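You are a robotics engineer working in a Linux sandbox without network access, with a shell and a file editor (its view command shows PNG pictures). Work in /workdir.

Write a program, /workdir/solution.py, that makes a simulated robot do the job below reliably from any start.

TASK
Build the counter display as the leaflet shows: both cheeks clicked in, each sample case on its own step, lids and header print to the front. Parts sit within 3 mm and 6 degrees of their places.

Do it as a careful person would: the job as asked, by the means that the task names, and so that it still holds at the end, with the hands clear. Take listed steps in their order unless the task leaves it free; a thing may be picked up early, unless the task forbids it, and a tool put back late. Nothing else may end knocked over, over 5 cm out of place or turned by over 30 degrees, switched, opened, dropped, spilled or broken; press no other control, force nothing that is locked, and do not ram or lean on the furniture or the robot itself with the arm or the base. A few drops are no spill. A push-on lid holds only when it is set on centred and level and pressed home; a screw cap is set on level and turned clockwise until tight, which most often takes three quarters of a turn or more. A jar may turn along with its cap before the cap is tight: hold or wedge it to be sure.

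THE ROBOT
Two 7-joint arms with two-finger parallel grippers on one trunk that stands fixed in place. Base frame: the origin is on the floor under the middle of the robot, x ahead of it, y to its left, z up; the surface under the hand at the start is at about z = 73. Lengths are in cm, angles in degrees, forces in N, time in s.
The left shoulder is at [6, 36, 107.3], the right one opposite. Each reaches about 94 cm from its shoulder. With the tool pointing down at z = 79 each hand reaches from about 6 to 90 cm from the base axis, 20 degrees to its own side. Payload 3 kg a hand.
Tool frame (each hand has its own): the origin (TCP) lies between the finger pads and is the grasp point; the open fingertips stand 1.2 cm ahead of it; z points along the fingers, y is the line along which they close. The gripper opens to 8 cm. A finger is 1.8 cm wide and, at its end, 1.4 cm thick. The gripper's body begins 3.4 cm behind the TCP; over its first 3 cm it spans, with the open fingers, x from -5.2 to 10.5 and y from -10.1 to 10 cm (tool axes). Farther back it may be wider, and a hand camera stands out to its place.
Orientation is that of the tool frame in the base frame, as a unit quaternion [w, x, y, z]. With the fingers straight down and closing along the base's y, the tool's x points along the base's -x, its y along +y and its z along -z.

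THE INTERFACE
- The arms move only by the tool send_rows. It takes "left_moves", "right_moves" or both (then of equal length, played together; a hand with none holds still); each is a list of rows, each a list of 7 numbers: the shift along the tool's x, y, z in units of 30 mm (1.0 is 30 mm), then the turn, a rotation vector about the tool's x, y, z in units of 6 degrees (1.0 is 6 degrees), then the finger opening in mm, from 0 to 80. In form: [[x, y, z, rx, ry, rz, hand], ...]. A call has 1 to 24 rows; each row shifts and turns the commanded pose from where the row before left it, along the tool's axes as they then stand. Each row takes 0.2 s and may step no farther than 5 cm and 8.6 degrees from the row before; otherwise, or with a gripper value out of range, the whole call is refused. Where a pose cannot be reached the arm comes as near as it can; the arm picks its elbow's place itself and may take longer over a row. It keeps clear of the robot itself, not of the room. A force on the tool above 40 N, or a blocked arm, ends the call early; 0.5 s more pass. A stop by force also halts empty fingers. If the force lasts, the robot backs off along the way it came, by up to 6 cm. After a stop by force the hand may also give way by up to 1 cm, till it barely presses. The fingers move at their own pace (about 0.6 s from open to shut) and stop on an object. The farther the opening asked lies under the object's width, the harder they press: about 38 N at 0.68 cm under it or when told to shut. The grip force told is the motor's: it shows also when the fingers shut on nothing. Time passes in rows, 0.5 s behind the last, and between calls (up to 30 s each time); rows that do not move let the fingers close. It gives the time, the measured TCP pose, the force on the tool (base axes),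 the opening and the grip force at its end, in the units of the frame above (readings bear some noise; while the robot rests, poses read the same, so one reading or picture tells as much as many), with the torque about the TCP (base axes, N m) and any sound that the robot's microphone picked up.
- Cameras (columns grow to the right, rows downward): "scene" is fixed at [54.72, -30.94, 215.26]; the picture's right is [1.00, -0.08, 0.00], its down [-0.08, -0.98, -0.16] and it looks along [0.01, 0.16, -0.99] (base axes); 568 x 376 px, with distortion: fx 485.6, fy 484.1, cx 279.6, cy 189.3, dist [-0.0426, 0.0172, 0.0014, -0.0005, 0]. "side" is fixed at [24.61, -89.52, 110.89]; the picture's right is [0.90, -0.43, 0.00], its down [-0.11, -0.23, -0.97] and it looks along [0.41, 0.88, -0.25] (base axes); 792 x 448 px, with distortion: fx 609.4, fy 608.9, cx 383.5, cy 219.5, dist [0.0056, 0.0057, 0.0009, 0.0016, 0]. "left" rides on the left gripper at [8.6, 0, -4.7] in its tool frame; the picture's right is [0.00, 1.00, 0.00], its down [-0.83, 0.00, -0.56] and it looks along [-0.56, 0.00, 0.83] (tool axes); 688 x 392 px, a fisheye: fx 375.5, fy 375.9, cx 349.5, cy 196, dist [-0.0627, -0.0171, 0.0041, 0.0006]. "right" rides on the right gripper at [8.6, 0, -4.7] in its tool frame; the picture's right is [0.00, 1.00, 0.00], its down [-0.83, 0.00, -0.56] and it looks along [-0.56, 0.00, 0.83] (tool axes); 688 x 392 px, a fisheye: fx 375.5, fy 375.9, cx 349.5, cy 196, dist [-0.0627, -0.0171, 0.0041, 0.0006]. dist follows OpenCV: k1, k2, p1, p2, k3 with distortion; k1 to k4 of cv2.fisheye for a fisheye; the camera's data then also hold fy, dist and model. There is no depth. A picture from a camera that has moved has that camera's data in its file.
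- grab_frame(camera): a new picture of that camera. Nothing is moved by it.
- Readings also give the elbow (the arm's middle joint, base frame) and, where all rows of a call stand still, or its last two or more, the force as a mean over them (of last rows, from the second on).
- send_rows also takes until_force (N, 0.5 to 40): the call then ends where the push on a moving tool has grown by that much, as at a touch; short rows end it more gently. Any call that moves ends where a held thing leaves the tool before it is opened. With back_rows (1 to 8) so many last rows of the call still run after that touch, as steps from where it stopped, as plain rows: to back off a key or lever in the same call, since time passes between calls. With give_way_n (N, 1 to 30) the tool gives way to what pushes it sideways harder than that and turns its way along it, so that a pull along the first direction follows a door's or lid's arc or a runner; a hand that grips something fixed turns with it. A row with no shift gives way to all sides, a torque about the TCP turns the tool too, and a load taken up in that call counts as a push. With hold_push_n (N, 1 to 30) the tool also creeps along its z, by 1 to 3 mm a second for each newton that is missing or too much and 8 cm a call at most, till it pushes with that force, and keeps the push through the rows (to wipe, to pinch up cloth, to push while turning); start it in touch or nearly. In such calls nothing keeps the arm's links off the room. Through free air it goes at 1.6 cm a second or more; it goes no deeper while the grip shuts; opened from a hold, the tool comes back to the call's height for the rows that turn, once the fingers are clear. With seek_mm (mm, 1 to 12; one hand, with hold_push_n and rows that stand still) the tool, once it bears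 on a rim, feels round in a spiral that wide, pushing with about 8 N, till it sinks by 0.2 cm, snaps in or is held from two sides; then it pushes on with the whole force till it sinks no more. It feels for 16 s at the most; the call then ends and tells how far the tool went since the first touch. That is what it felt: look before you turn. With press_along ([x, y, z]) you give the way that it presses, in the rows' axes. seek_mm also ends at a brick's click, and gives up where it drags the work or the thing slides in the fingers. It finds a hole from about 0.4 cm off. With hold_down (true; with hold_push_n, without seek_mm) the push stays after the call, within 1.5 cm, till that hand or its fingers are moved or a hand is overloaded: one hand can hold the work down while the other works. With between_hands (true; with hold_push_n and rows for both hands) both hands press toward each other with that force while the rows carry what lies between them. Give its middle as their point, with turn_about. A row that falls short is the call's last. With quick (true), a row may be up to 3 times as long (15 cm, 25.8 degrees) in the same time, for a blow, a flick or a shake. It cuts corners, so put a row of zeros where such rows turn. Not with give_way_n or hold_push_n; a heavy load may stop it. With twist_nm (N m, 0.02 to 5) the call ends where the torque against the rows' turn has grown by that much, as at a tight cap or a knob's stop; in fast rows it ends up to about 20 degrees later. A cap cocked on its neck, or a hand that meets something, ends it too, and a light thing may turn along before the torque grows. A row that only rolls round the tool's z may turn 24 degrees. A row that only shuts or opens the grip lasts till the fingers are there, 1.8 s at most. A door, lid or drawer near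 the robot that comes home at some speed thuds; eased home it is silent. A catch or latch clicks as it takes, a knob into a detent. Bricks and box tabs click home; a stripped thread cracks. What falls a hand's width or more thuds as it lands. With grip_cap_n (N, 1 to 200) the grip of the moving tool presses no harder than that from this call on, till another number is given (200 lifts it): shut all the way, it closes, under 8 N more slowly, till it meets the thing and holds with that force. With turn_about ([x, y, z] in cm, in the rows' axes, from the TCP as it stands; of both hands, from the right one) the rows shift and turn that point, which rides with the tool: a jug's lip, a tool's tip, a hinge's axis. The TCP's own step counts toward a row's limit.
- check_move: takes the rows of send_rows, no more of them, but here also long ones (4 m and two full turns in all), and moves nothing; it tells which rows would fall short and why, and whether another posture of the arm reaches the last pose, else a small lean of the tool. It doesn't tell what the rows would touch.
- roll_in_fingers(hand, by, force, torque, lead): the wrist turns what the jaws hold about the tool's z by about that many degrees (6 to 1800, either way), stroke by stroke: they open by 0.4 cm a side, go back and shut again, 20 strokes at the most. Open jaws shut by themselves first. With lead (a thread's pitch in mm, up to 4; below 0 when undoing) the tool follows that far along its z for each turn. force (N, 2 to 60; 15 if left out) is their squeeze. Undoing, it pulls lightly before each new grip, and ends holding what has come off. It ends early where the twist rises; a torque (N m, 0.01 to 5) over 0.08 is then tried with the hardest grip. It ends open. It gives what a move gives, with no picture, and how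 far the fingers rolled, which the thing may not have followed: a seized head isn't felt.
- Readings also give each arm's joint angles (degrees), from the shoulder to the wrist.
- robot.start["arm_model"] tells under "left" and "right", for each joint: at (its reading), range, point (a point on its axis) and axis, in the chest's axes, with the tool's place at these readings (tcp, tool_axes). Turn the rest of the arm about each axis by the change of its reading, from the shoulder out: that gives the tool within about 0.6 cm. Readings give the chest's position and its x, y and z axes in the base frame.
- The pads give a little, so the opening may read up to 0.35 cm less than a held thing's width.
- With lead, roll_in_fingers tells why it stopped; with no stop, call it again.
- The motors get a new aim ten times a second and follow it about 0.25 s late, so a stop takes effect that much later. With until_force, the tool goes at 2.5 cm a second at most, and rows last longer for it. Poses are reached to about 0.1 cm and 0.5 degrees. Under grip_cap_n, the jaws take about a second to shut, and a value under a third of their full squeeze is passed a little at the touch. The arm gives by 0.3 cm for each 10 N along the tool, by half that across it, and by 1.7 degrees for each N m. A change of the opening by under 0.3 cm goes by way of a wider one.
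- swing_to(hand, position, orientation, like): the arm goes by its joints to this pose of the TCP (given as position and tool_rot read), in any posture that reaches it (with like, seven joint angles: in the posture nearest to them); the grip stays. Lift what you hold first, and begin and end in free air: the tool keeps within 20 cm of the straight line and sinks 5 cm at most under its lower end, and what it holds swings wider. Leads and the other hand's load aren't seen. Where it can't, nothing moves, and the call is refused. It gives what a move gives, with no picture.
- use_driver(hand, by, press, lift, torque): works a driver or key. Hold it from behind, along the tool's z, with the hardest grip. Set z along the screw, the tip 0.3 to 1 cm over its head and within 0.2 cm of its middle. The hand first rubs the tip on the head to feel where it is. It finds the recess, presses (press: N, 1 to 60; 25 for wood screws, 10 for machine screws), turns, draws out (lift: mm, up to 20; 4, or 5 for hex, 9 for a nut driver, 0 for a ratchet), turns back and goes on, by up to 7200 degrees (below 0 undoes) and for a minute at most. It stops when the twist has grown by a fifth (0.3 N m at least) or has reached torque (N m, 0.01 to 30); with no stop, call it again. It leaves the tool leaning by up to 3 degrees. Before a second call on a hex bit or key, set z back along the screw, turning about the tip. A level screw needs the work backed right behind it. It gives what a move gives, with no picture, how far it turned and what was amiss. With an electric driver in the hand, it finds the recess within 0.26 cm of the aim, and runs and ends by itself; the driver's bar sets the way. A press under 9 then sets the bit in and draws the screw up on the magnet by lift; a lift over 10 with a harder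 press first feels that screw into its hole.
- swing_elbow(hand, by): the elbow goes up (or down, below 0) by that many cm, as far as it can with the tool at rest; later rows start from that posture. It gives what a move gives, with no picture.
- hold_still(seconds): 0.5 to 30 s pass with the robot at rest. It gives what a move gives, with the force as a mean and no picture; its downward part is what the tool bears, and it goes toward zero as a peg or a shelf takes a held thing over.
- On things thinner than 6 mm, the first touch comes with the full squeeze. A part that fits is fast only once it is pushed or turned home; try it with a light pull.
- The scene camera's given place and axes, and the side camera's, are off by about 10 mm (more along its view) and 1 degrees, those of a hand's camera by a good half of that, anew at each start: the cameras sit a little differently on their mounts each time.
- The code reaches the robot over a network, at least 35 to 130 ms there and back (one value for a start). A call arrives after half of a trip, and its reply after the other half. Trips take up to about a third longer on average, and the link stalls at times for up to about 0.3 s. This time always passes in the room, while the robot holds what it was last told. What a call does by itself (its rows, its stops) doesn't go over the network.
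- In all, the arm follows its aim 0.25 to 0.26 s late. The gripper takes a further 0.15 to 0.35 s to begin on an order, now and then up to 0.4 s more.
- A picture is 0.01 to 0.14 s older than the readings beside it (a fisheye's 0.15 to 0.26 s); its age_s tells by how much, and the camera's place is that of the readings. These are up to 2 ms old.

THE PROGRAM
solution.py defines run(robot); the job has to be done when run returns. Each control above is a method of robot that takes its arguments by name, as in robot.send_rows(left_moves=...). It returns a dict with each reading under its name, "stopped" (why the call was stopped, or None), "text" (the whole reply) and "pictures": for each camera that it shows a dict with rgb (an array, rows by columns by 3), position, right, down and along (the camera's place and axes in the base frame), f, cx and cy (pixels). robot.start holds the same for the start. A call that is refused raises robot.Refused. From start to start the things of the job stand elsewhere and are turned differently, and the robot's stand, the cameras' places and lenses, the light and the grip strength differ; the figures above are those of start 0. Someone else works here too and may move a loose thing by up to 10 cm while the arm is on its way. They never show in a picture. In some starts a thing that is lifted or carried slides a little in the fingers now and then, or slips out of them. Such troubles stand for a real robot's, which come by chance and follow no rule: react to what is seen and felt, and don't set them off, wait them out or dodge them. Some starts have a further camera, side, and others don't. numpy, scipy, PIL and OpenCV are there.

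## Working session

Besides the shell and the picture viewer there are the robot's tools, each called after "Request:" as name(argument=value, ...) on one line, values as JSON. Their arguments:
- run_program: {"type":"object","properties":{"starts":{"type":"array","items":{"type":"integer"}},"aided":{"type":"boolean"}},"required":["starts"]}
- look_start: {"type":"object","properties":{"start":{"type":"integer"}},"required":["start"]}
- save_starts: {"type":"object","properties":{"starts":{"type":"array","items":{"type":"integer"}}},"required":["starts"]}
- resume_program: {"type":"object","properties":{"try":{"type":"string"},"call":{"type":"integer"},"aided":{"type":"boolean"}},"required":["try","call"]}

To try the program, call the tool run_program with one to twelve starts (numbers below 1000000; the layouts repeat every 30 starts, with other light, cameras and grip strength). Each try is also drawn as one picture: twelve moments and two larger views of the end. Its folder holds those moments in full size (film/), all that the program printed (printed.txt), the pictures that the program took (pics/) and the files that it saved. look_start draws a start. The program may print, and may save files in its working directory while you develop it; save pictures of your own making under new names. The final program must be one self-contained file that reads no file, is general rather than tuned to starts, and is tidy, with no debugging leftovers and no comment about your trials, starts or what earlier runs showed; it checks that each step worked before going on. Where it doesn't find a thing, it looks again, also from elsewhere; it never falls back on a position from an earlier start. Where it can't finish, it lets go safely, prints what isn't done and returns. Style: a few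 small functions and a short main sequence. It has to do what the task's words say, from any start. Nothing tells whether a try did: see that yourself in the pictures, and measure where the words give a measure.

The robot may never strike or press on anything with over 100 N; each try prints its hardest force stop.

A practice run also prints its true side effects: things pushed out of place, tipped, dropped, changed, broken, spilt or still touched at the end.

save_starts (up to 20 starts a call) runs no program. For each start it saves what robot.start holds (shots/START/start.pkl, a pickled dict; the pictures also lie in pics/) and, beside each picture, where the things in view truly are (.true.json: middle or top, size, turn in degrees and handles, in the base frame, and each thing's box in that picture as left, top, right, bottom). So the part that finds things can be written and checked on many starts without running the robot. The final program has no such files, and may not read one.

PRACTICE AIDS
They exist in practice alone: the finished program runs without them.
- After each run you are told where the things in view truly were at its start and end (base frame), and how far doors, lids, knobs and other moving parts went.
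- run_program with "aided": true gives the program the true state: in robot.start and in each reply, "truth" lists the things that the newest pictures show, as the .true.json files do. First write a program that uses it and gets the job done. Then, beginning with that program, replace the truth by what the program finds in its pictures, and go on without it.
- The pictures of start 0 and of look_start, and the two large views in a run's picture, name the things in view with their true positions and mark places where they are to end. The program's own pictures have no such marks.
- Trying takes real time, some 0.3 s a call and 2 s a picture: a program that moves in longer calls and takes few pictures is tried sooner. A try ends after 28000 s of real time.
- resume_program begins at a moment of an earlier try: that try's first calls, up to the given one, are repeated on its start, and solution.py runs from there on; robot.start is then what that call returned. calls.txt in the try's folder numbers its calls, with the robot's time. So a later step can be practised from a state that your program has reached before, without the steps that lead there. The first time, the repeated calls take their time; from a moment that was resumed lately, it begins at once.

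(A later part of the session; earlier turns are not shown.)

```bash
cd /workdir && cat src/c_find.py src/d_arms.py
```

```text
# ---------------------------------------------------------------- telling parts by colour and print

HUES = {"red": (355, 14), "yellow": (48, 14), "green": (135, 32), "blue": (220, 20)}
CELL = 0.2


def likeness(rgb, colour, width):
    """How much each pixel of a plan view looks like a face of that colour and width."""
    if colour == "white":
        grey = rgb.mean(2) + 5
        ridge = grey / cv2.morphologyEx(grey, cv2.MORPH_OPEN, np.ones((int(width / CELL) + 4,) * 2)) - 1
        return cv2.GaussianBlur(ridge / 0.3, (0, 0), 0.7).clip(0, 1)
    matt = cv2.morphologyEx(rgb.clip(0, 255), cv2.MORPH_OPEN, np.ones((5, 5)))
    hue, saturation, value = cv2.split(cv2.cvtColor(matt, cv2.COLOR_RGB2HSV))
    if colour == "black":
        return ((70 - value) / 30).clip(0, 1) * ((30 - saturation * value) / 12).clip(0, 1)
    middle, spread = HUES[colour]
    return ((2 - abs((hue - middle + 180) % 360 - 180) / spread / 0.75).clip(0, 1)
            * ((saturation * value / (value + 10) - 0.3) / 0.2).clip(0, 1))


def find_tops(views, frame, side, colour, size, known):
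    """Poses on one side of a frame at which the views agree on the top of a box of that colour, best first."""
    x, y = np.meshgrid(np.arange(-32, 20, CELL), side * 28 + np.arange(-24, 24, CELL), indexing="ij")
    points = apply(frame, np.stack([x, y, np.full_like(x, size[2])], -1))
    coarse = points[::4, ::4]
    carved, count = np.ones(x.shape, np.float32), np.zeros(x.shape)
    for view in views:
        seen = view.sees(coarse.reshape(-1, 3), known).reshape(coarse.shape[:2])
        seen = cv2.resize(seen.astype(np.float32), x.shape[::-1]) > 0.9
        carved[seen] = np.minimum(carved, likeness(sample(view.rgb, view.project(points)), colour, size[0]))[seen]
        count += seen
    carved *= count >= 2
    marks = np.arange(-45, 46) * CELL
    yaws, scores = np.arange(-90, 90, 3), []
    for yaw in np.radians(yaws):
        beyond = np.maximum(abs(marks[:, None] * np.cos(yaw) + marks * np.sin(yaw)) - size[0] / 2,
                            abs(marks * np.cos(yaw) - marks[:, None] * np.sin(yaw)) - size[1] / 2)
        inner, ring = (0.5 - beyond / CELL).clip(0, 1), (beyond > 0.3) & (beyond < 0.9)
        scores.append(cv2.filter2D(carved, -1, inner / inner.sum() - ring / ring.sum()))
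    best, yaw = np.max(scores, 0), yaws[np.argmax(scores, 0)]
    while best.max() > 0.4:
        at = np.unravel_index(best.argmax(), best.shape)
        T = pose((x[at], y[at], 0), (0, 0, yaw[at]))
        yield frame @ T
        near = abs(apply(inv(T), np.stack([x, y, 0 * x], -1)))
        best[(near[..., 0] < size[0] + 1.5) & (near[..., 1] < size[1])] = 0


def face_picture(view, part, parts, heights):
    """The face of a part that is turned to the camera, spread flat: colours, what is seen, and where."""
    toward = np.sign(apply(inv(part.pose), view.pose[:3, 3])[0])
    across, z = np.meshgrid(np.arange(-5.2, 5.2, 0.05), np.arange(*heights, 0.05))
    points = apply(part.pose, np.stack([0 * z + toward * abs(part.shape.points[:, 0]).max(), toward * across, z], -1))
    seen = cv2.erode(view.sees(points.reshape(-1, 3), parts).reshape(z.shape).astype(np.uint8), np.ones((13, 13))) > 0
    return sample(view.rgb, view.project(points)), seen, across, z


def print_contrast(view, part, parts):
    """How much busier a face is where a lid or header has its lettering; None if too little is seen."""
    rgb, seen, across, z = face_picture(view, part, parts, (1.6, 6.3) if part.kind == "case" else (4, 14))
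    grey = cv2.GaussianBlur(np.sqrt(rgb.clip(0).max(2) + 10), (0, 0), 1.2)
    detail = abs(grey - cv2.GaussianBlur(grey, (1, 0), 0, sigmaY=3))
    if part.kind == "case":
        lettered = [abs(across - column) < 0.55 for column in (-3.3, -1.2, 2.6)]
        blank = [abs(across - column) < 0.3 for column in (-4.7, 0.3, 4.2)]
    else:
        lettered, blank = [z > 9], [z < 6.5]
    levels = [[np.percentile(detail[zone & seen], 70) for zone in zones if (zone & seen).sum() > 250]
              for zones in (lettered, blank)]
    return np.median(levels[0]) / (np.median(levels[1]) + 0.003) if all(levels) else None


# ---------------------------------------------------------------- arms

class Arm(Part):
    """A hand: its measured pose, the pose that it is told to hold, its camera and its load."""

    def __init__(self, robot, name, side):
        super().__init__(name, None)
        self.robot, self.side, self.camera = robot, side, Camera()
        self.load, self.snaps = None, 0
        self.read(robot.start)
        self.aim, self.opening = self.pose, 8.0

    def read(self, reply):
        w, x, y, z = reply[f"{self.name}_tool_rot"]
        self.local = pose(reply[f"{self.name}_position"], Rotation.from_quat((x, y, z, w)).as_rotvec(degrees=True))
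        self.width = reply[f"{self.name}_width"]
        self.shape = hand_shape(round(self.width, 1))
        self.reply = reply
        self.snaps += "snap" in reply["text"]

    def reaches(self, T, spare=0.5):
        """Whether the wrist is within the arm's length, and the hand's turn within its range."""
        wrist = T[:3, 3] - 20.7 * T[:3, 2] - (6, 36 * self.side, 107.3)
        along = wrist @ T[:3, 2]
        return (norm(wrist) > 28 and math.hypot(along, norm(wrist - along * T[:3, 2]) - 8.8) < 71.9 - spare
                and -125 < -self.side * heading(T) < 170)

    def send(self, poses, **options):
        """Plays the poses as rows.  Returns why the robot stopped early, or None."""
        for first in range(0, len(poses), 24):
            rows = []
            for T in poses[first:first + 24]:
                rows.append([*map(float, six(inv(self.aim) @ T) / (3, 3, 3, 6, 6, 6)), 10.0 * self.opening])
                self.aim = T
            self.read(self.robot.send_rows(**{f"{self.name}_moves": rows}, **options))
            stopped = self.reply["stopped"] or ("out of reach" if "out of reach" in self.reply["text"] else None)
            # Rows are relative, so an aim drawn toward the reading makes the next move take out the miss.
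            miss = six(inv(self.aim) @ self.pose) * (1 if stopped else 0.6)
            self.aim = self.aim @ pose(miss[:3], miss[3:])
            self.check_load()
            if stopped:
                return stopped
        return None

    def check_load(self):
        if self.load and self.width < 0.4 * self.load.shape.size[0]:
            part, self.load = self.load, None
            part.put(part.pose)
            raise Trouble(f"the {part.name} slipped out of the {self.name} hand")

    def go(self, goal, step=4.0):
        stopped = self.send(steps(self.aim, goal, step))
        if stopped == "out of reach" and norm(goal[:3, 3] - self.pose[:3, 3]) > 0.3:
            stopped = self.send(steps(self.aim, goal, step))
        if stopped == "out of reach" and norm(goal[:3, 3] - self.pose[:3, 3]) > 3:
            raise OutOfReach(f"the {self.name} hand does not reach far enough")
        if stopped and stopped != "out of reach":
            raise Trouble(f"the {self.name} hand was stopped: {stopped}")

    def settle(self, goal):
        """Comes down onto a pose in short moves, each of which takes out some of the last one's miss."""
        for height in (0.6, 0.3, 0):
            self.go(up(goal, height), 2.0)

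    def feel(self, goal, force, step=0.3, angle=7.5):
        """Goes toward a pose until something pushes back with that force; tells whether it did."""
        stopped = self.send(steps(self.aim, goal, step, angle), until_force=force)
        if stopped and "as was asked" not in stopped:
            raise Trouble(f"the {self.name} hand was stopped: {stopped}")
        return bool(stopped)

    def lower(self, depth, force, step=0.3):
        return self.feel(up(self.aim, -depth), force, step)

    def fingers(self, opening):
        self.opening = opening
        self.send([self.aim] * 4)

    def raise_elbow(self):
        """Brings up an elbow that has drifted sideways, toward the end of the shoulder's range."""
        if abs(self.reply[f"{self.name}_joint angles"][0]) > 50:
            self.read(self.robot.swing_elbow(hand=self.name, by=30))
            self.aim = self.pose

    def picture(self):
        self.read(self.robot.hold_still(seconds=0.5))
        self.check_load()
        return View(self.robot.grab_frame(camera=self.name)["pictures"][self.name], self.camera, self.width)


class Bench:
    """The two arms and all that is known to stand on the kit board."""

    def __init__(self, robot):
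        self.arms = {side: Arm(robot, name, side) for name, side in (("left", 1), ("right", -1))}
        self.foot = Part("foot", FOOT, pose((62, 0, BOARD)))
        self.parts = [self.foot]

    def things(self):
        return self.parts + list(self.arms.values())

    def room(self, arm, T, sag=0.0):
        """How near a hand at that pose comes to the parts and the board, with its load hanging that much low."""
        others, bodies = [part for part in self.parts if part is not arm.load], [(arm.shape, T)]
        if arm.load:
            bodies.append((arm.load.shape, up(T @ arm.load.local, -sag)))
        return min(min(clearance(shape, at, others), apply(at, shape.points)[:, 2].min() - BOARD - 1)
                   for shape, at in bodies)

    def route(self, arm, goal):
        """The corners of the lowest way to a pose that passes clear above everything."""
        start = arm.aim
        for sag, rise in itertools.product((2.2, 1, 0), np.arange(0, 36, 1.5)):
            level = min(start[2, 3], goal[2, 3]) + rise
            a, b = (up(T, max(0, level - T[2, 3])) for T in (start, goal))
            if (all(arm.reaches(T, 0) or np.allclose(T, end) for T, end in ((a, start), (b, goal)))
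                    and all(self.room(arm, T, sag) > 1.2 for T in [a] + steps(a, b, 2, 10))):
                return [T for T, last in ((a, start), (b, a), (goal, b)) if not np.allclose(T, last, atol=1e-3)]
        raise OutOfReach(f"no clear way for the {arm.name} hand")

    def travel(self, arm, goal):
        """Goes to a pose; the other hand is parked first if it is in the way."""
        if not arm.load:
            arm.raise_elbow()
        route, other = self.route(arm, goal), self.arms[-arm.side]
        passed = [T for a, b in zip([arm.aim] + route, route) for T in steps(a, b, 3, 15)]
        if other.aim[1, 3] * other.side < PARK[1] - 1 and any(clearance(arm.shape, T, [other]) < 4.5 for T in passed):
            self.park(other)
        for corner in route:
            arm.go(corner)

    def park(self, arm):
        for corner in self.route(arm, tool(np.multiply(PARK, (1, arm.side, 1)))):
            arm.go(corner)

    def camera_poses(self, arm, target, distance, yaw, lean, shy):
        """Free poses at which a hand's camera points at a point, the nearest to the wish first."""
        changes = itertools.product((0, 3, 6, 10), (0, 15, -15, 30), (0, 10, -10, 20, -20, 30, 40))
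        for farther, outward, lower in sorted(changes, key=lambda c: 3 * c[0] + abs(c[1]) + abs(c[2])):
            T = tool((0, 0, 0), yaw - arm.side * outward, lean + lower)
            T = pose(target - apply(T @ MOUNT, (0, 0, distance + farther))) @ T
            if (arm.reaches(T) and self.room(arm, T) > 2.5
                    and not (shy and clearance(arm.shape, T, [self.arms[-arm.side]]) < 4.9)):
                yield T

    def look(self, arm, frame, target, distance, yaw, lean, shy=False):
        """A picture of a point; the point and the yaw are given in a frame.  A shy hand keeps off the other."""
        arm.opening = 8.0
        for T in itertools.islice(self.camera_poses(arm, apply(frame, target), distance, heading(frame) + yaw, lean, shy), 5):
            with contextlib.suppress(OutOfReach):
                self.travel(arm, T)
                return arm.picture()
        raise OutOfReach(f"the {arm.name} hand finds no place to look from")
```

```bash
cd /workdir && cat src/e_survey.py
```

```text
# ---------------------------------------------------------------- surveying the kit

MOUNT_PLAY = (0.6, 0.6, 0.6, 0.7, 0.7, 0.7)        # sigmas of shifts and turns, as fit takes them
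FOOT_PLAY = (0.3, 0.3, 0.001, 0.001, 0.001, 1)
STANDING = (0.4, 0.4, 0.02, 0.01, 1, 2)
IN_FINGERS = (0.03, 0.25, 0.25, 2, 0.2, 0.2)
SEATED = (0.05, 0.05, 0.2, 1, 0.5, 0.5)
ON_BOARD = (0.4, 0.4, 0.02, 0.01, 0.01, 2)
ANYHOW = (0.4, 0.4, 0.4, 4, 4, 4)
ON_STEP = (0.3, 0.3, 0.01, 0.01, 0.01, 1)
# Looks of the left hand, mirrored for the right one: point on the board, distance, yaw, lean.
FOOT_LOOKS = (((-3, 0, 4), 30, 30, 10), ((-3, 0, 4), 27, 0, -15), ((0, 0, 4), 30, -50, 28),
              ((-2, 0, 4), 27, -90, 0), ((-4, 6, 4), 28, -90, -20))
SIDE_LOOKS = (((-4, 28, 4), 30, -10, -10), ((-12, 28, 4), 27, -90, -20), ((4, 28, 4), 27, -90, -20))
LETTERED = 1.55                                    # least print contrast of a lettered face


def tour(bench, arm, looks, aside):
    return [bench.look(arm, bench.foot.pose, (x, arm.side * y, z), distance + abs(aside) / 5, arm.side * (yaw + aside), lean)
            for (x, y, z), distance, yaw, lean in looks]


def keep_looking(survey, *arguments):
    """Runs a survey, and again from other places while it does not find its things."""
    for aside in (0, 20):
        try:
            return survey(*arguments, aside)
        except Trouble as trouble:
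            print(trouble)
    return survey(*arguments, -20)


def calibrate(bench, arm, views):
    """Finds how a hand's camera really sits, so that all its views agree on where the foot is."""
    foot, corners, sightings = bench.foot, np.array([(-10, 7, 2), (-10, -7, 2), (9, 7, 10), (9, -7, 10)]), []
    for view in views:
        ghost = Part("foot", FOOT, foot.pose)
        search([view], bench.parts[1:], ghost, (2.4, 2.4, 2.4, 0, 0, 0), (0.3, 0.3, 0.6, 1, 1, 1), 3)
        fit([view], [ghost] + bench.parts[1:], {ghost: (0.7, 0.7, 0.7, 1.5, 1.5, 2)}, (7, 5, 3, 2))
        sightings.append((view.reported, apply(inv(view.pose) @ ghost.pose, corners), support([view], [ghost], ghost) ** 2))

    def misses(x):
        mount, placed = pose(x[:3], x[3:6]), apply(foot.pose @ pose((*x[6:8], 0), (0, 0, x[8])), corners)
        return np.concatenate([weight * (apply(T @ mount, seen) - placed).ravel() / 0.15 for T, seen, weight in sightings]
                              + [x / (*MOUNT_PLAY, 2, 2, 3)])

    x = least_squares(misses, np.zeros(9), loss="soft_l1").x
    arm.camera.local, foot.local = pose(x[:3], x[3:6]), foot.pose @ pose((*x[6:8], 0), (0, 0, x[8]))
    fit(views, bench.parts, {arm.camera: MOUNT_PLAY, foot: FOOT_PLAY}, (4, 3, 2, 2))
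    if support(views, bench.parts, foot) < 0.7:
        raise Trouble("the foot was not found")


def survey_foot(bench, cheeks, aside):
    """Finds the foot and the cheeks beside it, and calibrates both cameras."""
    foot, views = bench.foot, []
    foot.local, bench.parts = pose((62, 0, BOARD)), [foot]
    for side, arm in bench.arms.items():
        arm.go(tool((48 + aside / 4, side * 22, 114), 0, -8))
    overview = [arm.picture() for arm in bench.arms.values()]
    search(overview, [], foot, (20, 20, 0, 0, 0, 24), (1, 1, 1, 1, 1, 4), 5)
    for cheek, side in zip(cheeks, bench.arms):
        cheek.put(foot.pose @ pose((0, side * 16, 0), (0, 0, 90)))
        search(overview, [foot], cheek, (5, 8, 0, 0, 0, 8), (0.5, 1, 1, 1, 1, 4), 5)
    bench.parts += cheeks
    for arm, first in zip(bench.arms.values(), overview):
        bench.park(bench.arms[-arm.side])
        own = tour(bench, arm, FOOT_LOOKS, aside / 2)
        calibrate(bench, arm, own + [first])
        views += own
    bench.park(bench.arms[-1])
    for cheek in cheeks:
        search(views, [foot], cheek, (1.2, 1.5, 0, 0, 0, 3), (0.15, 0.3, 1, 1, 1, 1), 3)
        fit(views, bench.parts, {cheek: STANDING}, (2.5, 2, 2))
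    fit(views, bench.parts, {foot: FOOT_PLAY, **{arm.camera: MOUNT_PLAY for arm in bench.arms.values()}}, (2.5, 2, 2))
    check_found(views, bench.parts, cheeks)
    return overview


def check_found(views, parts, sought):
    for part in sought:
        if support(views, parts, part) < 0.5:
            raise Trouble(f"the {part.name} was not found")


def survey_plates(bench, lips, header, overview, aside):
    """Finds the lips and the header on the left of the board."""
    views, frame = tour(bench, bench.arms[1], SIDE_LOOKS, aside) + overview[:1], bench.foot.pose
    known = [part for part in bench.parts if part not in lips + [header]]
    header.put(frame @ pose((0, 28, 0)))
    search(views + overview[1:], known, header, (18, 10, 0, 0, 0, 12), (0.6, 0.6, 1, 1, 1, 6), 5)
    search(views, known, header, (0.8, 0.8, 0, 0, 2, 4), (0.1, 0.2, 1, 1, 1, 1), 3)
    bench.parts = known + [header]
    fit(views, bench.parts, {header: STANDING}, (2.5, 2, 2))
    check_found(views, bench.parts, [header])
    tops = tops_of(views, frame, 1, lips[0], bench.parts)[:len(lips)]
    if len(tops) < len(lips):
        raise Trouble("not all lips were found")
    for lip, T in zip(lips, sorted(tops, key=lambda T: -T[0, 3])):
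        lip.put(T)
    bench.parts += lips
    for lip in lips:
        fit(views, bench.parts, {lip: ON_BOARD}, (2.5, 2))
    check_found(views, bench.parts, lips)


def survey_cases(bench, cases, aside):
    locate(bench, tour(bench, bench.arms[-1], SIDE_LOOKS, aside), cases, -1)


def tops_of(views, frame, side, part, known, flat=False, lift=0.0):
    """Free poses at which a lip or case seems to stand or to lie flat, that high over the board; best first."""
    thick, long, high = np.add(part.shape.size, (0.25 * (part.kind == "case"), 0, 0))
    size, lie = ((high, long, thick), pose((high / 2, 0, thick / 2), (0, -90, 0))) if flat else ((thick, long, high), np.eye(4))
    tops = [T @ lie for T in itertools.islice(find_tops(views, up(frame, lift), side, part.name.split()[0], size, known), 8)]
    return [T for T in tops if clearance(part.shape, T, known) > -0.1 - flat - lift
            and all(norm(T[:3, 3] - other.pose[:3, 3]) > 1.5 + lift for other in known)]


def guesses(views, frame, side, part, known, fallen):
    """Rough poses of a part on one side of the board: standing on it, or else in other ways."""
    if part.kind in ("cheek", "header"):
        part.put(upright(part.pose))
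        search(views, known, part, (10, 8, 1.2 * fallen, 0, 36 * fallen, 18), (0.6, 0.8, 1.2, 1, 6, 6), 5)
        return [part.pose]
    ways = ((True, 0), (True, 1.2), (False, 1.2), (False, -1.2)) if fallen else ((False, 0),)
    return [T for flat, lift in ways for T in tops_of(views, frame, side, part, known, flat, lift)[:2 if fallen else 4]]


def refined(views, parts, part, T, tilted):
    """How well a part fits the views near a pose, and where."""
    part.put(T)
    if tilted:
        search(views, parts, part, (1.5, 1, 1.5, 0, 24, 6), (0.3, 0.5, 0.3, 1, 6, 3), 3)
        search(views, parts, part, (0.4, 0.8, 0.4, 9, 6, 6), (0.2, 0.2, 0.2, 3, 3, 3), 3)
    else:
        search(views, parts, part, (1, 1, 0, 0, 0, 9), (0.15, 0.25, 1, 1, 1, 1.5), 3)
    fit(views, parts, {part: ANYHOW if tilted else ON_BOARD}, (3, 2, 2))
    return support(views, parts, part), part.pose


def locate(bench, views, sought, side):
    """Finds parts on one side of the board; one that does not stand on it is sought lying or leaning."""
    frame, known = bench.board.pose, [part for part in bench.parts if part not in sought]
    options = {part: guesses(views, frame, side, part, known, False) for part in sought}
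    for part in sought:
        part.put((options[part] or [up(frame, -50)])[0])
    bench.parts = known + sought
    for part in reversed(sought):
        found = [(0, part.pose)] + [refined(views, bench.parts, part, T, False) for T in options[part]]
        if max(seen for seen, _ in found) < 0.75:
            others = [other for other in bench.parts if other is not part]
            found += [refined(views, bench.parts, part, T, True) for T in guesses(views, frame, side, part, others, True)]
        part.put(max(found, key=lambda option: option[0])[1])
    check_found(views, bench.parts, sought)


def side_of(bench, part):
    return 1 if apply(inv(bench.foot.pose), part.pose[:3, 3])[1] > 0 else -1


def read_face(bench, part, aside):
    """Turns the pose of a case or the header so that its lettered face is its front."""
    if abs(heading(part.pose)) > 90:
        part.put(part.pose @ turn(180))
    height = part.shape.size[2]
    view = bench.look(bench.arms[side_of(bench, part)], part.pose, (-1.2, 0, 0.65 * height), 10 + height, aside, -abs(aside) / 2)
    if track([view], bench.parts, part, STANDING, (1, 1, 0, 0, 0, 6), (0.1, 0.1, 1, 1, 1, 1.5)) < 0.4:
        raise Trouble(f"the {part.name} is no longer where it was")
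    contrast = print_contrast(view, part, bench.parts)
    if not contrast:
        raise Trouble(f"the face of the {part.name} cannot be seen")
    part.put(part.pose @ turn(180 * (contrast < LETTERED)))


def track_foot(bench, views):
    if track(views, bench.things(), bench.foot, FOOT_PLAY, (1.5, 1.5, 0, 0, 0, 4), (0.15, 0.15, 1, 1, 1, 1), 3) < 0.55:
        raise Trouble("the foot is no longer where it was")


def find_foot(bench, aside):
    """Looks for the foot with the free hands, far around if it is not where it was."""
    views = [bench.look(arm, bench.foot.pose, (0, 0, 4), 34, side * 35 + aside, 10, shy=bool(bench.arms[-side].load))
             for side, arm in bench.arms.items() if not arm.load]
    try:
        track_foot(bench, views)
    except Trouble:
        search(views, bench.things(), bench.foot, (12, 12, 0, 0, 0, 24), (0.8, 0.8, 1, 1, 1, 4), 5)
        track_foot(bench, views)
```

```bash
cd /workdir && cat src/f_job.py src/z_dev.py
```

```text
# ---------------------------------------------------------------- moving a part

# gap: of the fingers around it; tips: heights of the fingertips on it, the deepest grip first; floor: how low
# over its place the fingertips may come; rim: how deep its place lies; push: how far past the end wall it
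# feels; play: how far it then backs off (below 0 it keeps leaning on it); rub: the force that takes it down.
Handling = collections.namedtuple("Handling", "gap tips floor rim push play rub")
HANDLING = {"cheek": Handling(3.0, (6.8, 7.8), 0, 1.2, 0.45, 0.12, 6),
            "lip": Handling(2.2, (1.6,), 0, 4.5, 0.15, -0.05, 10),
            "case": Handling(3.3, (4.5, 5.4, 6.35), 6.25, 5.8, 0.65, 0.35, 4),
            "header": Handling(3.0, (11.4, 12.1, 12.8), 0, 6.3, 0.15, -0.05, 10)}


def tip_height(grip):
    return grip[2, 3] - 1.2 * abs(grip[2, 2]) - 0.9 * abs(grip[2, 0])


def grips(bench, part):
    """Hands and their poses on the top edge of a part, the deepest and plainest first."""
    own, heights = side_of(bench, part), HANDLING[part.kind].tips
    if part.kind == "cheek":
        options = [(own, tool((0, 0.3, 0), -90, 15), tips) for tips in heights]
    else:
        options = itertools.product((own, -own), (0, 1.25, -1.25, 2.5, -2.5, 3.5, 5.4), range(0, 95, 5), heights)
        options = [(side, tool((0, side * offset, 0), -90 * side, lean), tips) for side, offset, lean, tips
                   in sorted(options, key=lambda o: 6 * (o[0] != own) + abs(o[1]) + o[2] / 6 + 4 * o[3])]
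    return [(bench.arms[side], up(T, tips - tip_height(T))) for side, T, tips in options]


def choose_grip(bench, part, goal, rim):
    """A hand and grip with which a part can be taken where it is and let down at the goal."""
    way, options = HANDLING[part.kind], grips(bench, part)
    shape, alone = hand_shape(way.gap), [Part(part.name, part.shape, np.eye(4))]
    others = [other for other in bench.parts if other is not part]
    for least, height in ((0.2, 3.5), (0.2, 2), (0, 1.5)):
        for arm, grip in options:
            start, end = upright(part.pose) @ grip, up(goal @ grip, max(0, way.floor - tip_height(grip)))
            top = up(goal @ grip, rim + height)
            if (all(arm.reaches(T) for T in (start, up(start, top[2, 3] - start[2, 3]), top, end))
                    and clearance(shape, grip, alone) > 0.3
                    and all(clearance(shape, up(T, rise), others) > least for T in (start, end) for rise in (0, 2, 5))):
                return arm, grip
    raise Trouble(f"no hand can take the {part.name} to its place")


def pick(bench, part, goal, rim):
    """Grips a part for a move to the goal; one that stands on the board is looked at once more from just above."""
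    arm, grip = choose_grip(bench, part, goal, rim)
    above = HANDLING[part.kind].tips[-1] + 3.5 - tip_height(grip)
    arm.opening = HANDLING[part.kind].gap
    bench.travel(arm, up(upright(part.pose) @ grip, above))
    lean = 5 * (part.kind == "header")
    if part.base is None and track([arm.picture()], bench.parts, part, (0.2, 0.1, 0.01, 0.01, 0.2 + lean / 5, 1),
                                   (0.6, 0, 0, 0, lean, 2), (0.05, 1, 1, 1, 0.5, 1)) < 0.45:
        raise Trouble(f"the {part.name} is no longer where it was")
    part.origin = upright(part.pose)
    arm.go(up(part.origin @ grip, above - 0.5))
    if arm.feel(part.origin @ grip, 4, 0.5):
        raise Trouble(f"the fingers met something at the {part.name}")
    arm.fingers(0)
    if not 0.5 * part.shape.size[0] < arm.width < part.shape.size[0] + 0.5:
        raise Trouble(f"the fingers missed the {part.name}")
    _, y, z, roll, _, _ = six(grip @ inv(arm.pose) @ part.pose)        # the fingers square up the rest
    arm.load = part
    part.put(arm.pose @ inv(grip) @ pose((0, y, z), (roll, 0, 0)), arm)


def let_go(arm, base=None):
    part, arm.load = arm.load, None
    part.put(part.pose, base)
    arm.fingers(HANDLING[part.kind].gap)
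    arm.go(up(arm.aim, 5.5), 2)


def side_view(bench, arm, part):
    """The free hand's picture of a part, slantwise from the front; both hands also find the foot anew."""
    cheek = part.kind == "cheek"
    frame = pose(apply(part.pose, (0, 4 * cheek, 3)), (0, 0, heading(bench.foot.pose)))
    view = bench.look(bench.arms[-arm.side], frame, (0, 0, 0), 28, arm.side * (40 + 20 * cheek), 28, shy=True)
    track_foot(bench, [view, arm.picture()])
    return view


def gauge(bench, arm):
    """Measures how the load lies in the fingers."""
    view = side_view(bench, arm, arm.load)
    if track([view], bench.things(), arm.load, IN_FINGERS, (0, 1.5, 3.6, 9, 0, 0), (1, 0.1, 0.1, 1.5, 1, 1)) < 0.4:
        raise Trouble(f"the {arm.load.name} cannot be made out in the fingers")


def hover(bench, arm):
    """Carries the load over its place, a cheek a little beside the steps."""
    part = arm.load
    aside = 1.3 * np.sign(part.place[1, 3]) * (part.kind == "cheek")
    poses = [bench.foot.pose @ pose((0, aside, HANDLING[part.kind].rim + height)) @ part.place @ inv(part.local)
             for height in (3.5, 2.5, 1.5)]
    arm.go(up(arm.aim, 2), 0.7)
    bench.travel(arm, next((T for T in poses if arm.reaches(T)), poses[-1]))


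def enter(arm, home):
    """Dips the load's near corner into the opening, feels for the end wall and levels it there."""
    part, way = arm.load, HANDLING[arm.load.kind]
    near, half = np.sign(apply(inv(part.local), MOUNT[:3, 3])[1]), part.shape.size[1] / 2
    tilt = math.degrees(0.6 / half)

    def hand(outward, height, tilt):
        corner = pose((0, near * (half + outward), way.rim + height), (-near * tilt, 0, 0))
        return home @ corner @ pose((0, -near * half, 0)) @ inv(part.local)

    arm.settle(hand(-0.45, 0.7, tilt))
    if arm.feel(hand(-0.45, -0.6, tilt), 3):
        return False
    arm.feel(hand(way.push, -0.6, tilt), 3, 0.08)
    outward = near * apply(inv(home) @ part.pose, (0, near * half, 0))[1] - half
    arm.feel(hand(max(outward - way.play, -0.05), -0.6, 0), 5, angle=1)
    return apply(inv(home) @ part.pose, (0, -near * half, 0))[2] < way.rim - 0.3


def slot_in(bench, arm):
    """Lets a plate down into its slots, and presses a cheek until it snaps; tells whether that worked."""
    part, snaps = arm.load, arm.snaps
    home = bench.foot.pose @ part.place
    if not enter(arm, home):
        return False
    arm.lower(part.pose[2, 3] - home[2, 3] + 0.6, HANDLING[part.kind].rub)
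    if part.kind != "cheek":
        return part.pose[2, 3] - home[2, 3] < 0.35
    for force in (18, 26):
        if arm.snaps == snaps and part.pose[2, 3] - home[2, 3] < 0.6:
            arm.lower(1.4, force, 0.15)
    part.clicked = arm.snaps > snaps
    return part.clicked


def set_down(bench, arm):
    """Lowers a case behind its lip as far as the fingers may go and centres it from a cheek; tells whether it got there."""
    part, way = arm.load, HANDLING["case"]
    home, lowest = bench.foot.pose @ part.place, way.floor - tip_height(inv(part.local))

    def hand(y, height):
        return home @ pose((0, y, height)) @ inv(part.local)

    def offset():
        return six(inv(home) @ part.pose)[:3]

    arm.settle(hand(0, min(offset()[2], way.rim + 1)))
    if arm.feel(hand(0, max(lowest, 0.5)), way.rub):
        return False
    arm.feel(hand(arm.side * way.push, max(lowest, 0.5)), 2.5, 0.08)
    middle = offset()[1] - arm.side * way.play
    for _ in range(8):
        arm.go(hand(middle, max(lowest, 0.5)))
        if norm(offset()[:2] - (0, middle)) < 0.07:
            break
    if lowest < 0.5:
        arm.feel(hand(middle, lowest), way.rub, 0.15)
    return True


def insert(bench, arm):
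    """Takes the load to its place; a case is only gauged if it does not go in at once."""
    part = arm.load
    if part.kind == "case":
        if (abs(six(inv(bench.foot.pose @ part.place) @ part.pose)) < (1, 1, 1, 9, 9, 9)).all():
            arm.go(up(arm.aim, 0.35))
        else:
            hover(bench, arm)
            track_foot(bench, [arm.picture()])
        if set_down(bench, arm):
            return
    for _ in range(3):
        hover(bench, arm)
        gauge(bench, arm)
        if (set_down if part.kind == "case" else slot_in)(bench, arm):
            return
    raise Trouble(f"the {part.name} does not go in")


def inspect(bench, arm, part):
    """Measures how a part that has been let go sits in its place, and which way a case faces."""
    part.put(bench.foot.pose @ part.place, bench.foot)
    if part.kind == "case":
        views = [arm.picture(), bench.look(arm, part.pose, (-1.2, 0, 5.2), 20, 0, 10)]
        track_foot(bench, views)
        seen = track(views, bench.things(), part, ON_STEP, (0.6, 0.5, 0, 0, 0, 4), (0.1, 0.1, 1, 1, 1, 1))
        if (print_contrast(views[1], part, bench.parts) or LETTERED) < 1.15:
            part.local = part.local @ turn(180)
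    else:
        seen = track([side_view(bench, arm, part)], bench.things(), part, SEATED, (0, 0, 2, 4, 0, 0), (1, 1, 0.1, 1, 1, 1))
    if seen < (0.4 if part.kind == "case" else 0.62):
        part.put(part.pose)
        raise Trouble(f"the {part.name} is not to be seen in its place")
    if part.kind != "case" and sits_right(bench, part):
        part.local = part.place


def sits_right(bench, part):
    if part.base is not bench.foot:
        return False
    x, y, z, roll, _, yaw = abs(six(inv(part.place) @ part.local))
    if part.kind == "case":
        return math.hypot(x, y) < 0.19 and yaw < 4
    return part.clicked if part.kind == "cheek" else z < 0.3 and roll < 3


def put_in(bench, part):
    """Takes a part from wherever it is to its place; tells whether it then sits right."""
    if not sits_right(bench, part):
        if part.base is None and part.kind in ("case", "header"):
            keep_looking(read_face, bench, part)
        if not isinstance(part.base, Arm):
            pick(bench, part, bench.foot.pose @ part.place, HANDLING[part.kind].rim)
        arm = part.base
        insert(bench, arm)
        let_go(arm, bench.foot)
        inspect(bench, arm, part)
    return sits_right(bench, part)


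def slide_header(bench, header):
    """Slides the header along its holder, out of the hand's way to the lips; tells whether it stands there."""
    home = apply(inv(bench.foot.pose), header.pose[:3, 3])
    goal = pose(bench.foot.pose[:3, 1] * (20.5 - home[1])) @ upright(header.pose)
    if not isinstance(header.base, Arm):
        pick(bench, header, goal, 0)
    arm = header.base
    arm.go(up(arm.aim, 0.15))
    arm.go(up(goal, 0.15) @ inv(header.local), 1)
    arm.lower(0.6, 3)
    let_go(arm)
    return True


# ---------------------------------------------------------------- the job

COLOURS = ("black", "red", "yellow", "green", "blue")          # the leaflet's order, from the front


def back_off(arm):
    """Opens an empty hand that may still be around something, and lifts it clear."""
    if not arm.load and arm.opening < 8:
        arm.fingers(3.3)
        arm.go(up(arm.aim, 5), 2)


def look_again(bench, part):
    """Finds the foot and a part anew after a failed step: in the fingers, in its place or on the board."""
    over_place = part.base is not None or norm((part.pose - bench.foot.pose @ part.place)[:2, 3]) < 3
    if part.base is None and part.origin is not None:
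        part.put(part.origin)
    for arm in bench.arms.values():
        back_off(arm)
    keep_looking(find_foot, bench)
    if isinstance(part.base, Arm):
        return
    side = side_of(bench, part)
    if over_place:
        with contextlib.suppress(Trouble):
            return inspect(bench, bench.arms[side], part)
        part.put(part.origin)
    keep_looking(locate, bench, [part], side)


def persist(step, bench, part):
    """Repeats a step on a part until it has worked."""
    lost = False
    for _ in range(7):
        try:
            if lost:
                look_again(bench, part)
            if step(bench, part):
                return
            lost = False
        except Trouble as trouble:
            print(trouble)
            lost = True
    raise Trouble(f"the {part.name} could not be put in")


def clear_hands(bench):
    """Sets down what a hand still holds, where it was taken from, and parks both hands."""
    for arm in bench.arms.values():
        with contextlib.suppress(Trouble):
            if arm.load:
                goal = arm.load.origin @ inv(arm.load.local)
                bench.travel(arm, up(goal, 7))
                arm.feel(up(goal, -1), 4)
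                let_go(arm)
        with contextlib.suppress(Trouble):
            back_off(arm)
            bench.park(arm)


def kit():
    """The parts with their places on the foot, in the leaflet's order."""
    cheeks = [Part(f"{name} cheek", cheek_shape(side), place=pose((0, side * 7, 0.6), (0, 0, 90)))
              for name, side in (("left", 1), ("right", -1))]
    lips = [Part("white lip", LIP, place=pose((4 * step - 10, 0, 1.8 + 2 * step))) for step in range(5)]
    cases = [Part(f"{colour} case", CASE, place=pose((4 * step - 8, 0, 1.8 + 2 * step))) for step, colour in enumerate(COLOURS)]
    return cheeks, lips, cases, Part("header", HEADER, place=pose((10, 0, 9.8)))


def run(robot):
    bench = Bench(robot)
    cheeks, lips, cases, header = kit()
    parts = cheeks + lips + cases + [header]
    try:
        overview = keep_looking(survey_foot, bench, cheeks)
        keep_looking(survey_plates, bench, lips, header, overview)
        keep_looking(locate, bench, cases, -1)
        for part in parts:
            if part is lips[0]:
                persist(slide_header, bench, header)
            persist(put_in, bench, part)
    except (Trouble, robot.Refused) as trouble:
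        print(f"Stopped: {trouble}.  Not in place:", ", ".join(part.name for part in parts if not sits_right(bench, part)))
    clear_hands(bench)


# ---------------------------------------------------------------- DEV ONLY
import pickle, sys, traceback, time
np.set_printoptions(precision=2, suppress=True, linewidth=200)
D = dict(n=0, truth={}, bench=None, log=[])
kind = lambda p: p.kind
def log(*a):
    D['log'].append(' '.join(str(x) for x in a)); open('log.txt', 'a').write(D['log'][-1] + '\n')
def caller():
    return '/'.join(f.name for f in traceback.extract_stack() if f.name in ('survey_foot','survey_plates','locate','read_face','pick','gauge','inspect','slide_header','insert','look_again','clear_hands','enter','set_down'))
def state():
    b = D['bench']
    return [(p.name, p.pose, p.base.name if p.base is not None else None) for p in b.parts], {a.name: (a.pose, a.width, a.camera.local) for a in b.arms.values()}
def picture(self):
    self.read(self.robot.hold_still(seconds=0.5)); self.check_load()
    r = self.robot.grab_frame(camera=self.name)
    t = r.get('truth') or []
    t = t['things'] if isinstance(t, dict) else t
    D['last_truth'] = t
    D['n'] += 1
    pickle.dump(dict(pic=r['pictures'][self.name], hand=self.name, last={k: v for k, v in self.reply.items() if k not in ('pictures', 'truth')}, truth=t, state=state(), tag=caller()), open('p%03d.pkl' % D['n'], 'wb'))
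    log('pic', D['n'], self.name, caller(), 't', self.reply['t'])
    v = View(r['pictures'][self.name], self.camera, self.width); v.truth = t; v.n = D['n']
    return v
Arm.picture = picture
_send = Arm.send
def send(self, poses, **o):
    try:
        return _send(self, poses, **o)
    finally:
        logsend(self, poses, o)
def logsend(self, poses, o):
    q = self.reply
    extra = [l for l in q['text'].split('\n') if not l.startswith(('left_', 'right_', 'chest', 't:', 'stops so far', 'left joints', 'right joints'))]
    log('   ', self.name[0], caller(), len(poses), o or '', self.pose[:3, 3], 'e', np.r_[self.pose[:3, 3] - poses[-1][:3, 3], six(self.pose @ inv(poses[-1]))[3:]], 'F', q[self.name + '_ft_force'], q[self.name + '_ft_torque'], 'w', self.width, 't', q['t'], [e[:150].replace('the force on the tool changed by as much as was asked','touch').split('; the commanded')[0] for e in extra] or '')
Arm.send = send
def true_error(part, views):
    key = {'case': part.name.split()[0] + ' sample', 'foot': 'foot', 'lip': 'lip'}.get(kind(part), part.name)
    c = apply(part.pose, (0, 0, {'case': 4, 'foot': 4.9, 'lip': 1.9, 'header': 7.6, 'cheek': 7.8}[kind(part)]))
    if kind(part) == 'cheek': c = c + part.pose[:3, 0] * (-0.2 if 'left' in part.name else 0.2)
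    ts = [t for v in views for t in getattr(v, 'truth', []) if key in t['name']]
    if not ts: return None
    t = min(ts, key=lambda t: norm(c - t['centre']))
    return np.r_[c - t['centre'], (heading(part.pose) - t['yaw']) % 90 if 0 else (heading(part.pose) - t['yaw'] + 45) % 90 - 45, t['tilt']]
_fit = fit
def fit(views, parts, free, reaches=(6, 4, 2.5, 2)):
    before = {p: p.local for p in free}
    _fit(views, parts, free, reaches)
    for p in free:
        if isinstance(p, Part):
            log('  fit', caller(), p.name, [getattr(v,'n',0) for v in views], 'moved', six(inv(before[p]) @ p.local), 'err', true_error(p, views), 'sup', np.array([support([v], parts, p) for v in views]))
_search = search
def search(views, parts, part, *a):
    before = part.local
    _search(views, parts, part, *a)
    log('  search', part.name, 'moved', six(inv(before) @ part.local))
_track = track
def track(views, parts, part, *a):
    before = part.local
    r = _track(views, parts, part, *a)
    log('TRACK', caller(), part.name, 'moved', six(inv(before) @ part.local), 'err', true_error(part, views), 'sup %.2f' % r)
    return r
_print = print
def print(*a):
    _print(*a, '| pic', D['n']); log('PRINT', *a)
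_choose = choose_grip
def choose_grip(bench, part, *a, **k):
    t0 = time.process_time()
    arm, grip = _choose(bench, part, *a, **k)
    log('GRIP', part.name, arm.name, grip[:3, 3], 'tips %.2f' % tip_height(grip), 'lean', round(math.degrees(math.acos(min(1, -grip[2, 2])))), 'cpu %.1f' % (time.process_time() - t0))
    return arm, grip
_pc = print_contrast
def print_contrast(view, part, parts):
    r = _pc(view, part, parts); log('  contrast', part.name, r); return r
_cf = check_found
def check_found(views, parts, sought):
    log('FOUND', [(p.name, round(support(views, parts, p), 2)) for p in sought]); _cf(views, parts, sought)
_init = Bench.__init__
def init(self, robot):
    _init(self, robot); D['bench'] = self
Bench.__init__ = init
_re = Arm.raise_elbow
def raise_elbow(self):
    j, T = self.reply[self.name + '_joint angles'], self.pose
    _re(self)
    if self.reply[self.name + '_joint angles'] is not j: log('ELBOW', self.name, np.array(j), np.array(self.reply[self.name + '_joint angles']), six(inv(T) @ self.pose))
Arm.raise_elbow = raise_elbow
def verdict():
    r = D['bench'].arms[1].robot.grab_frame(camera='scene'); t = r.get('truth') or []
    t = t['things'] if isinstance(t, dict) else t
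    pickle.dump(t, open('end.pkl', 'wb'))
_run = run
def run(robot):
    try:
        _run(robot)
    except Exception as e:
        log(traceback.format_exc()); print('EXC', repr(e), caller(), D['n'])
    verdict()
    print('t', D['bench'].arms[1].reply['t'], 'pics', D['n'], 'cpu %.0f' % time.process_time())
```

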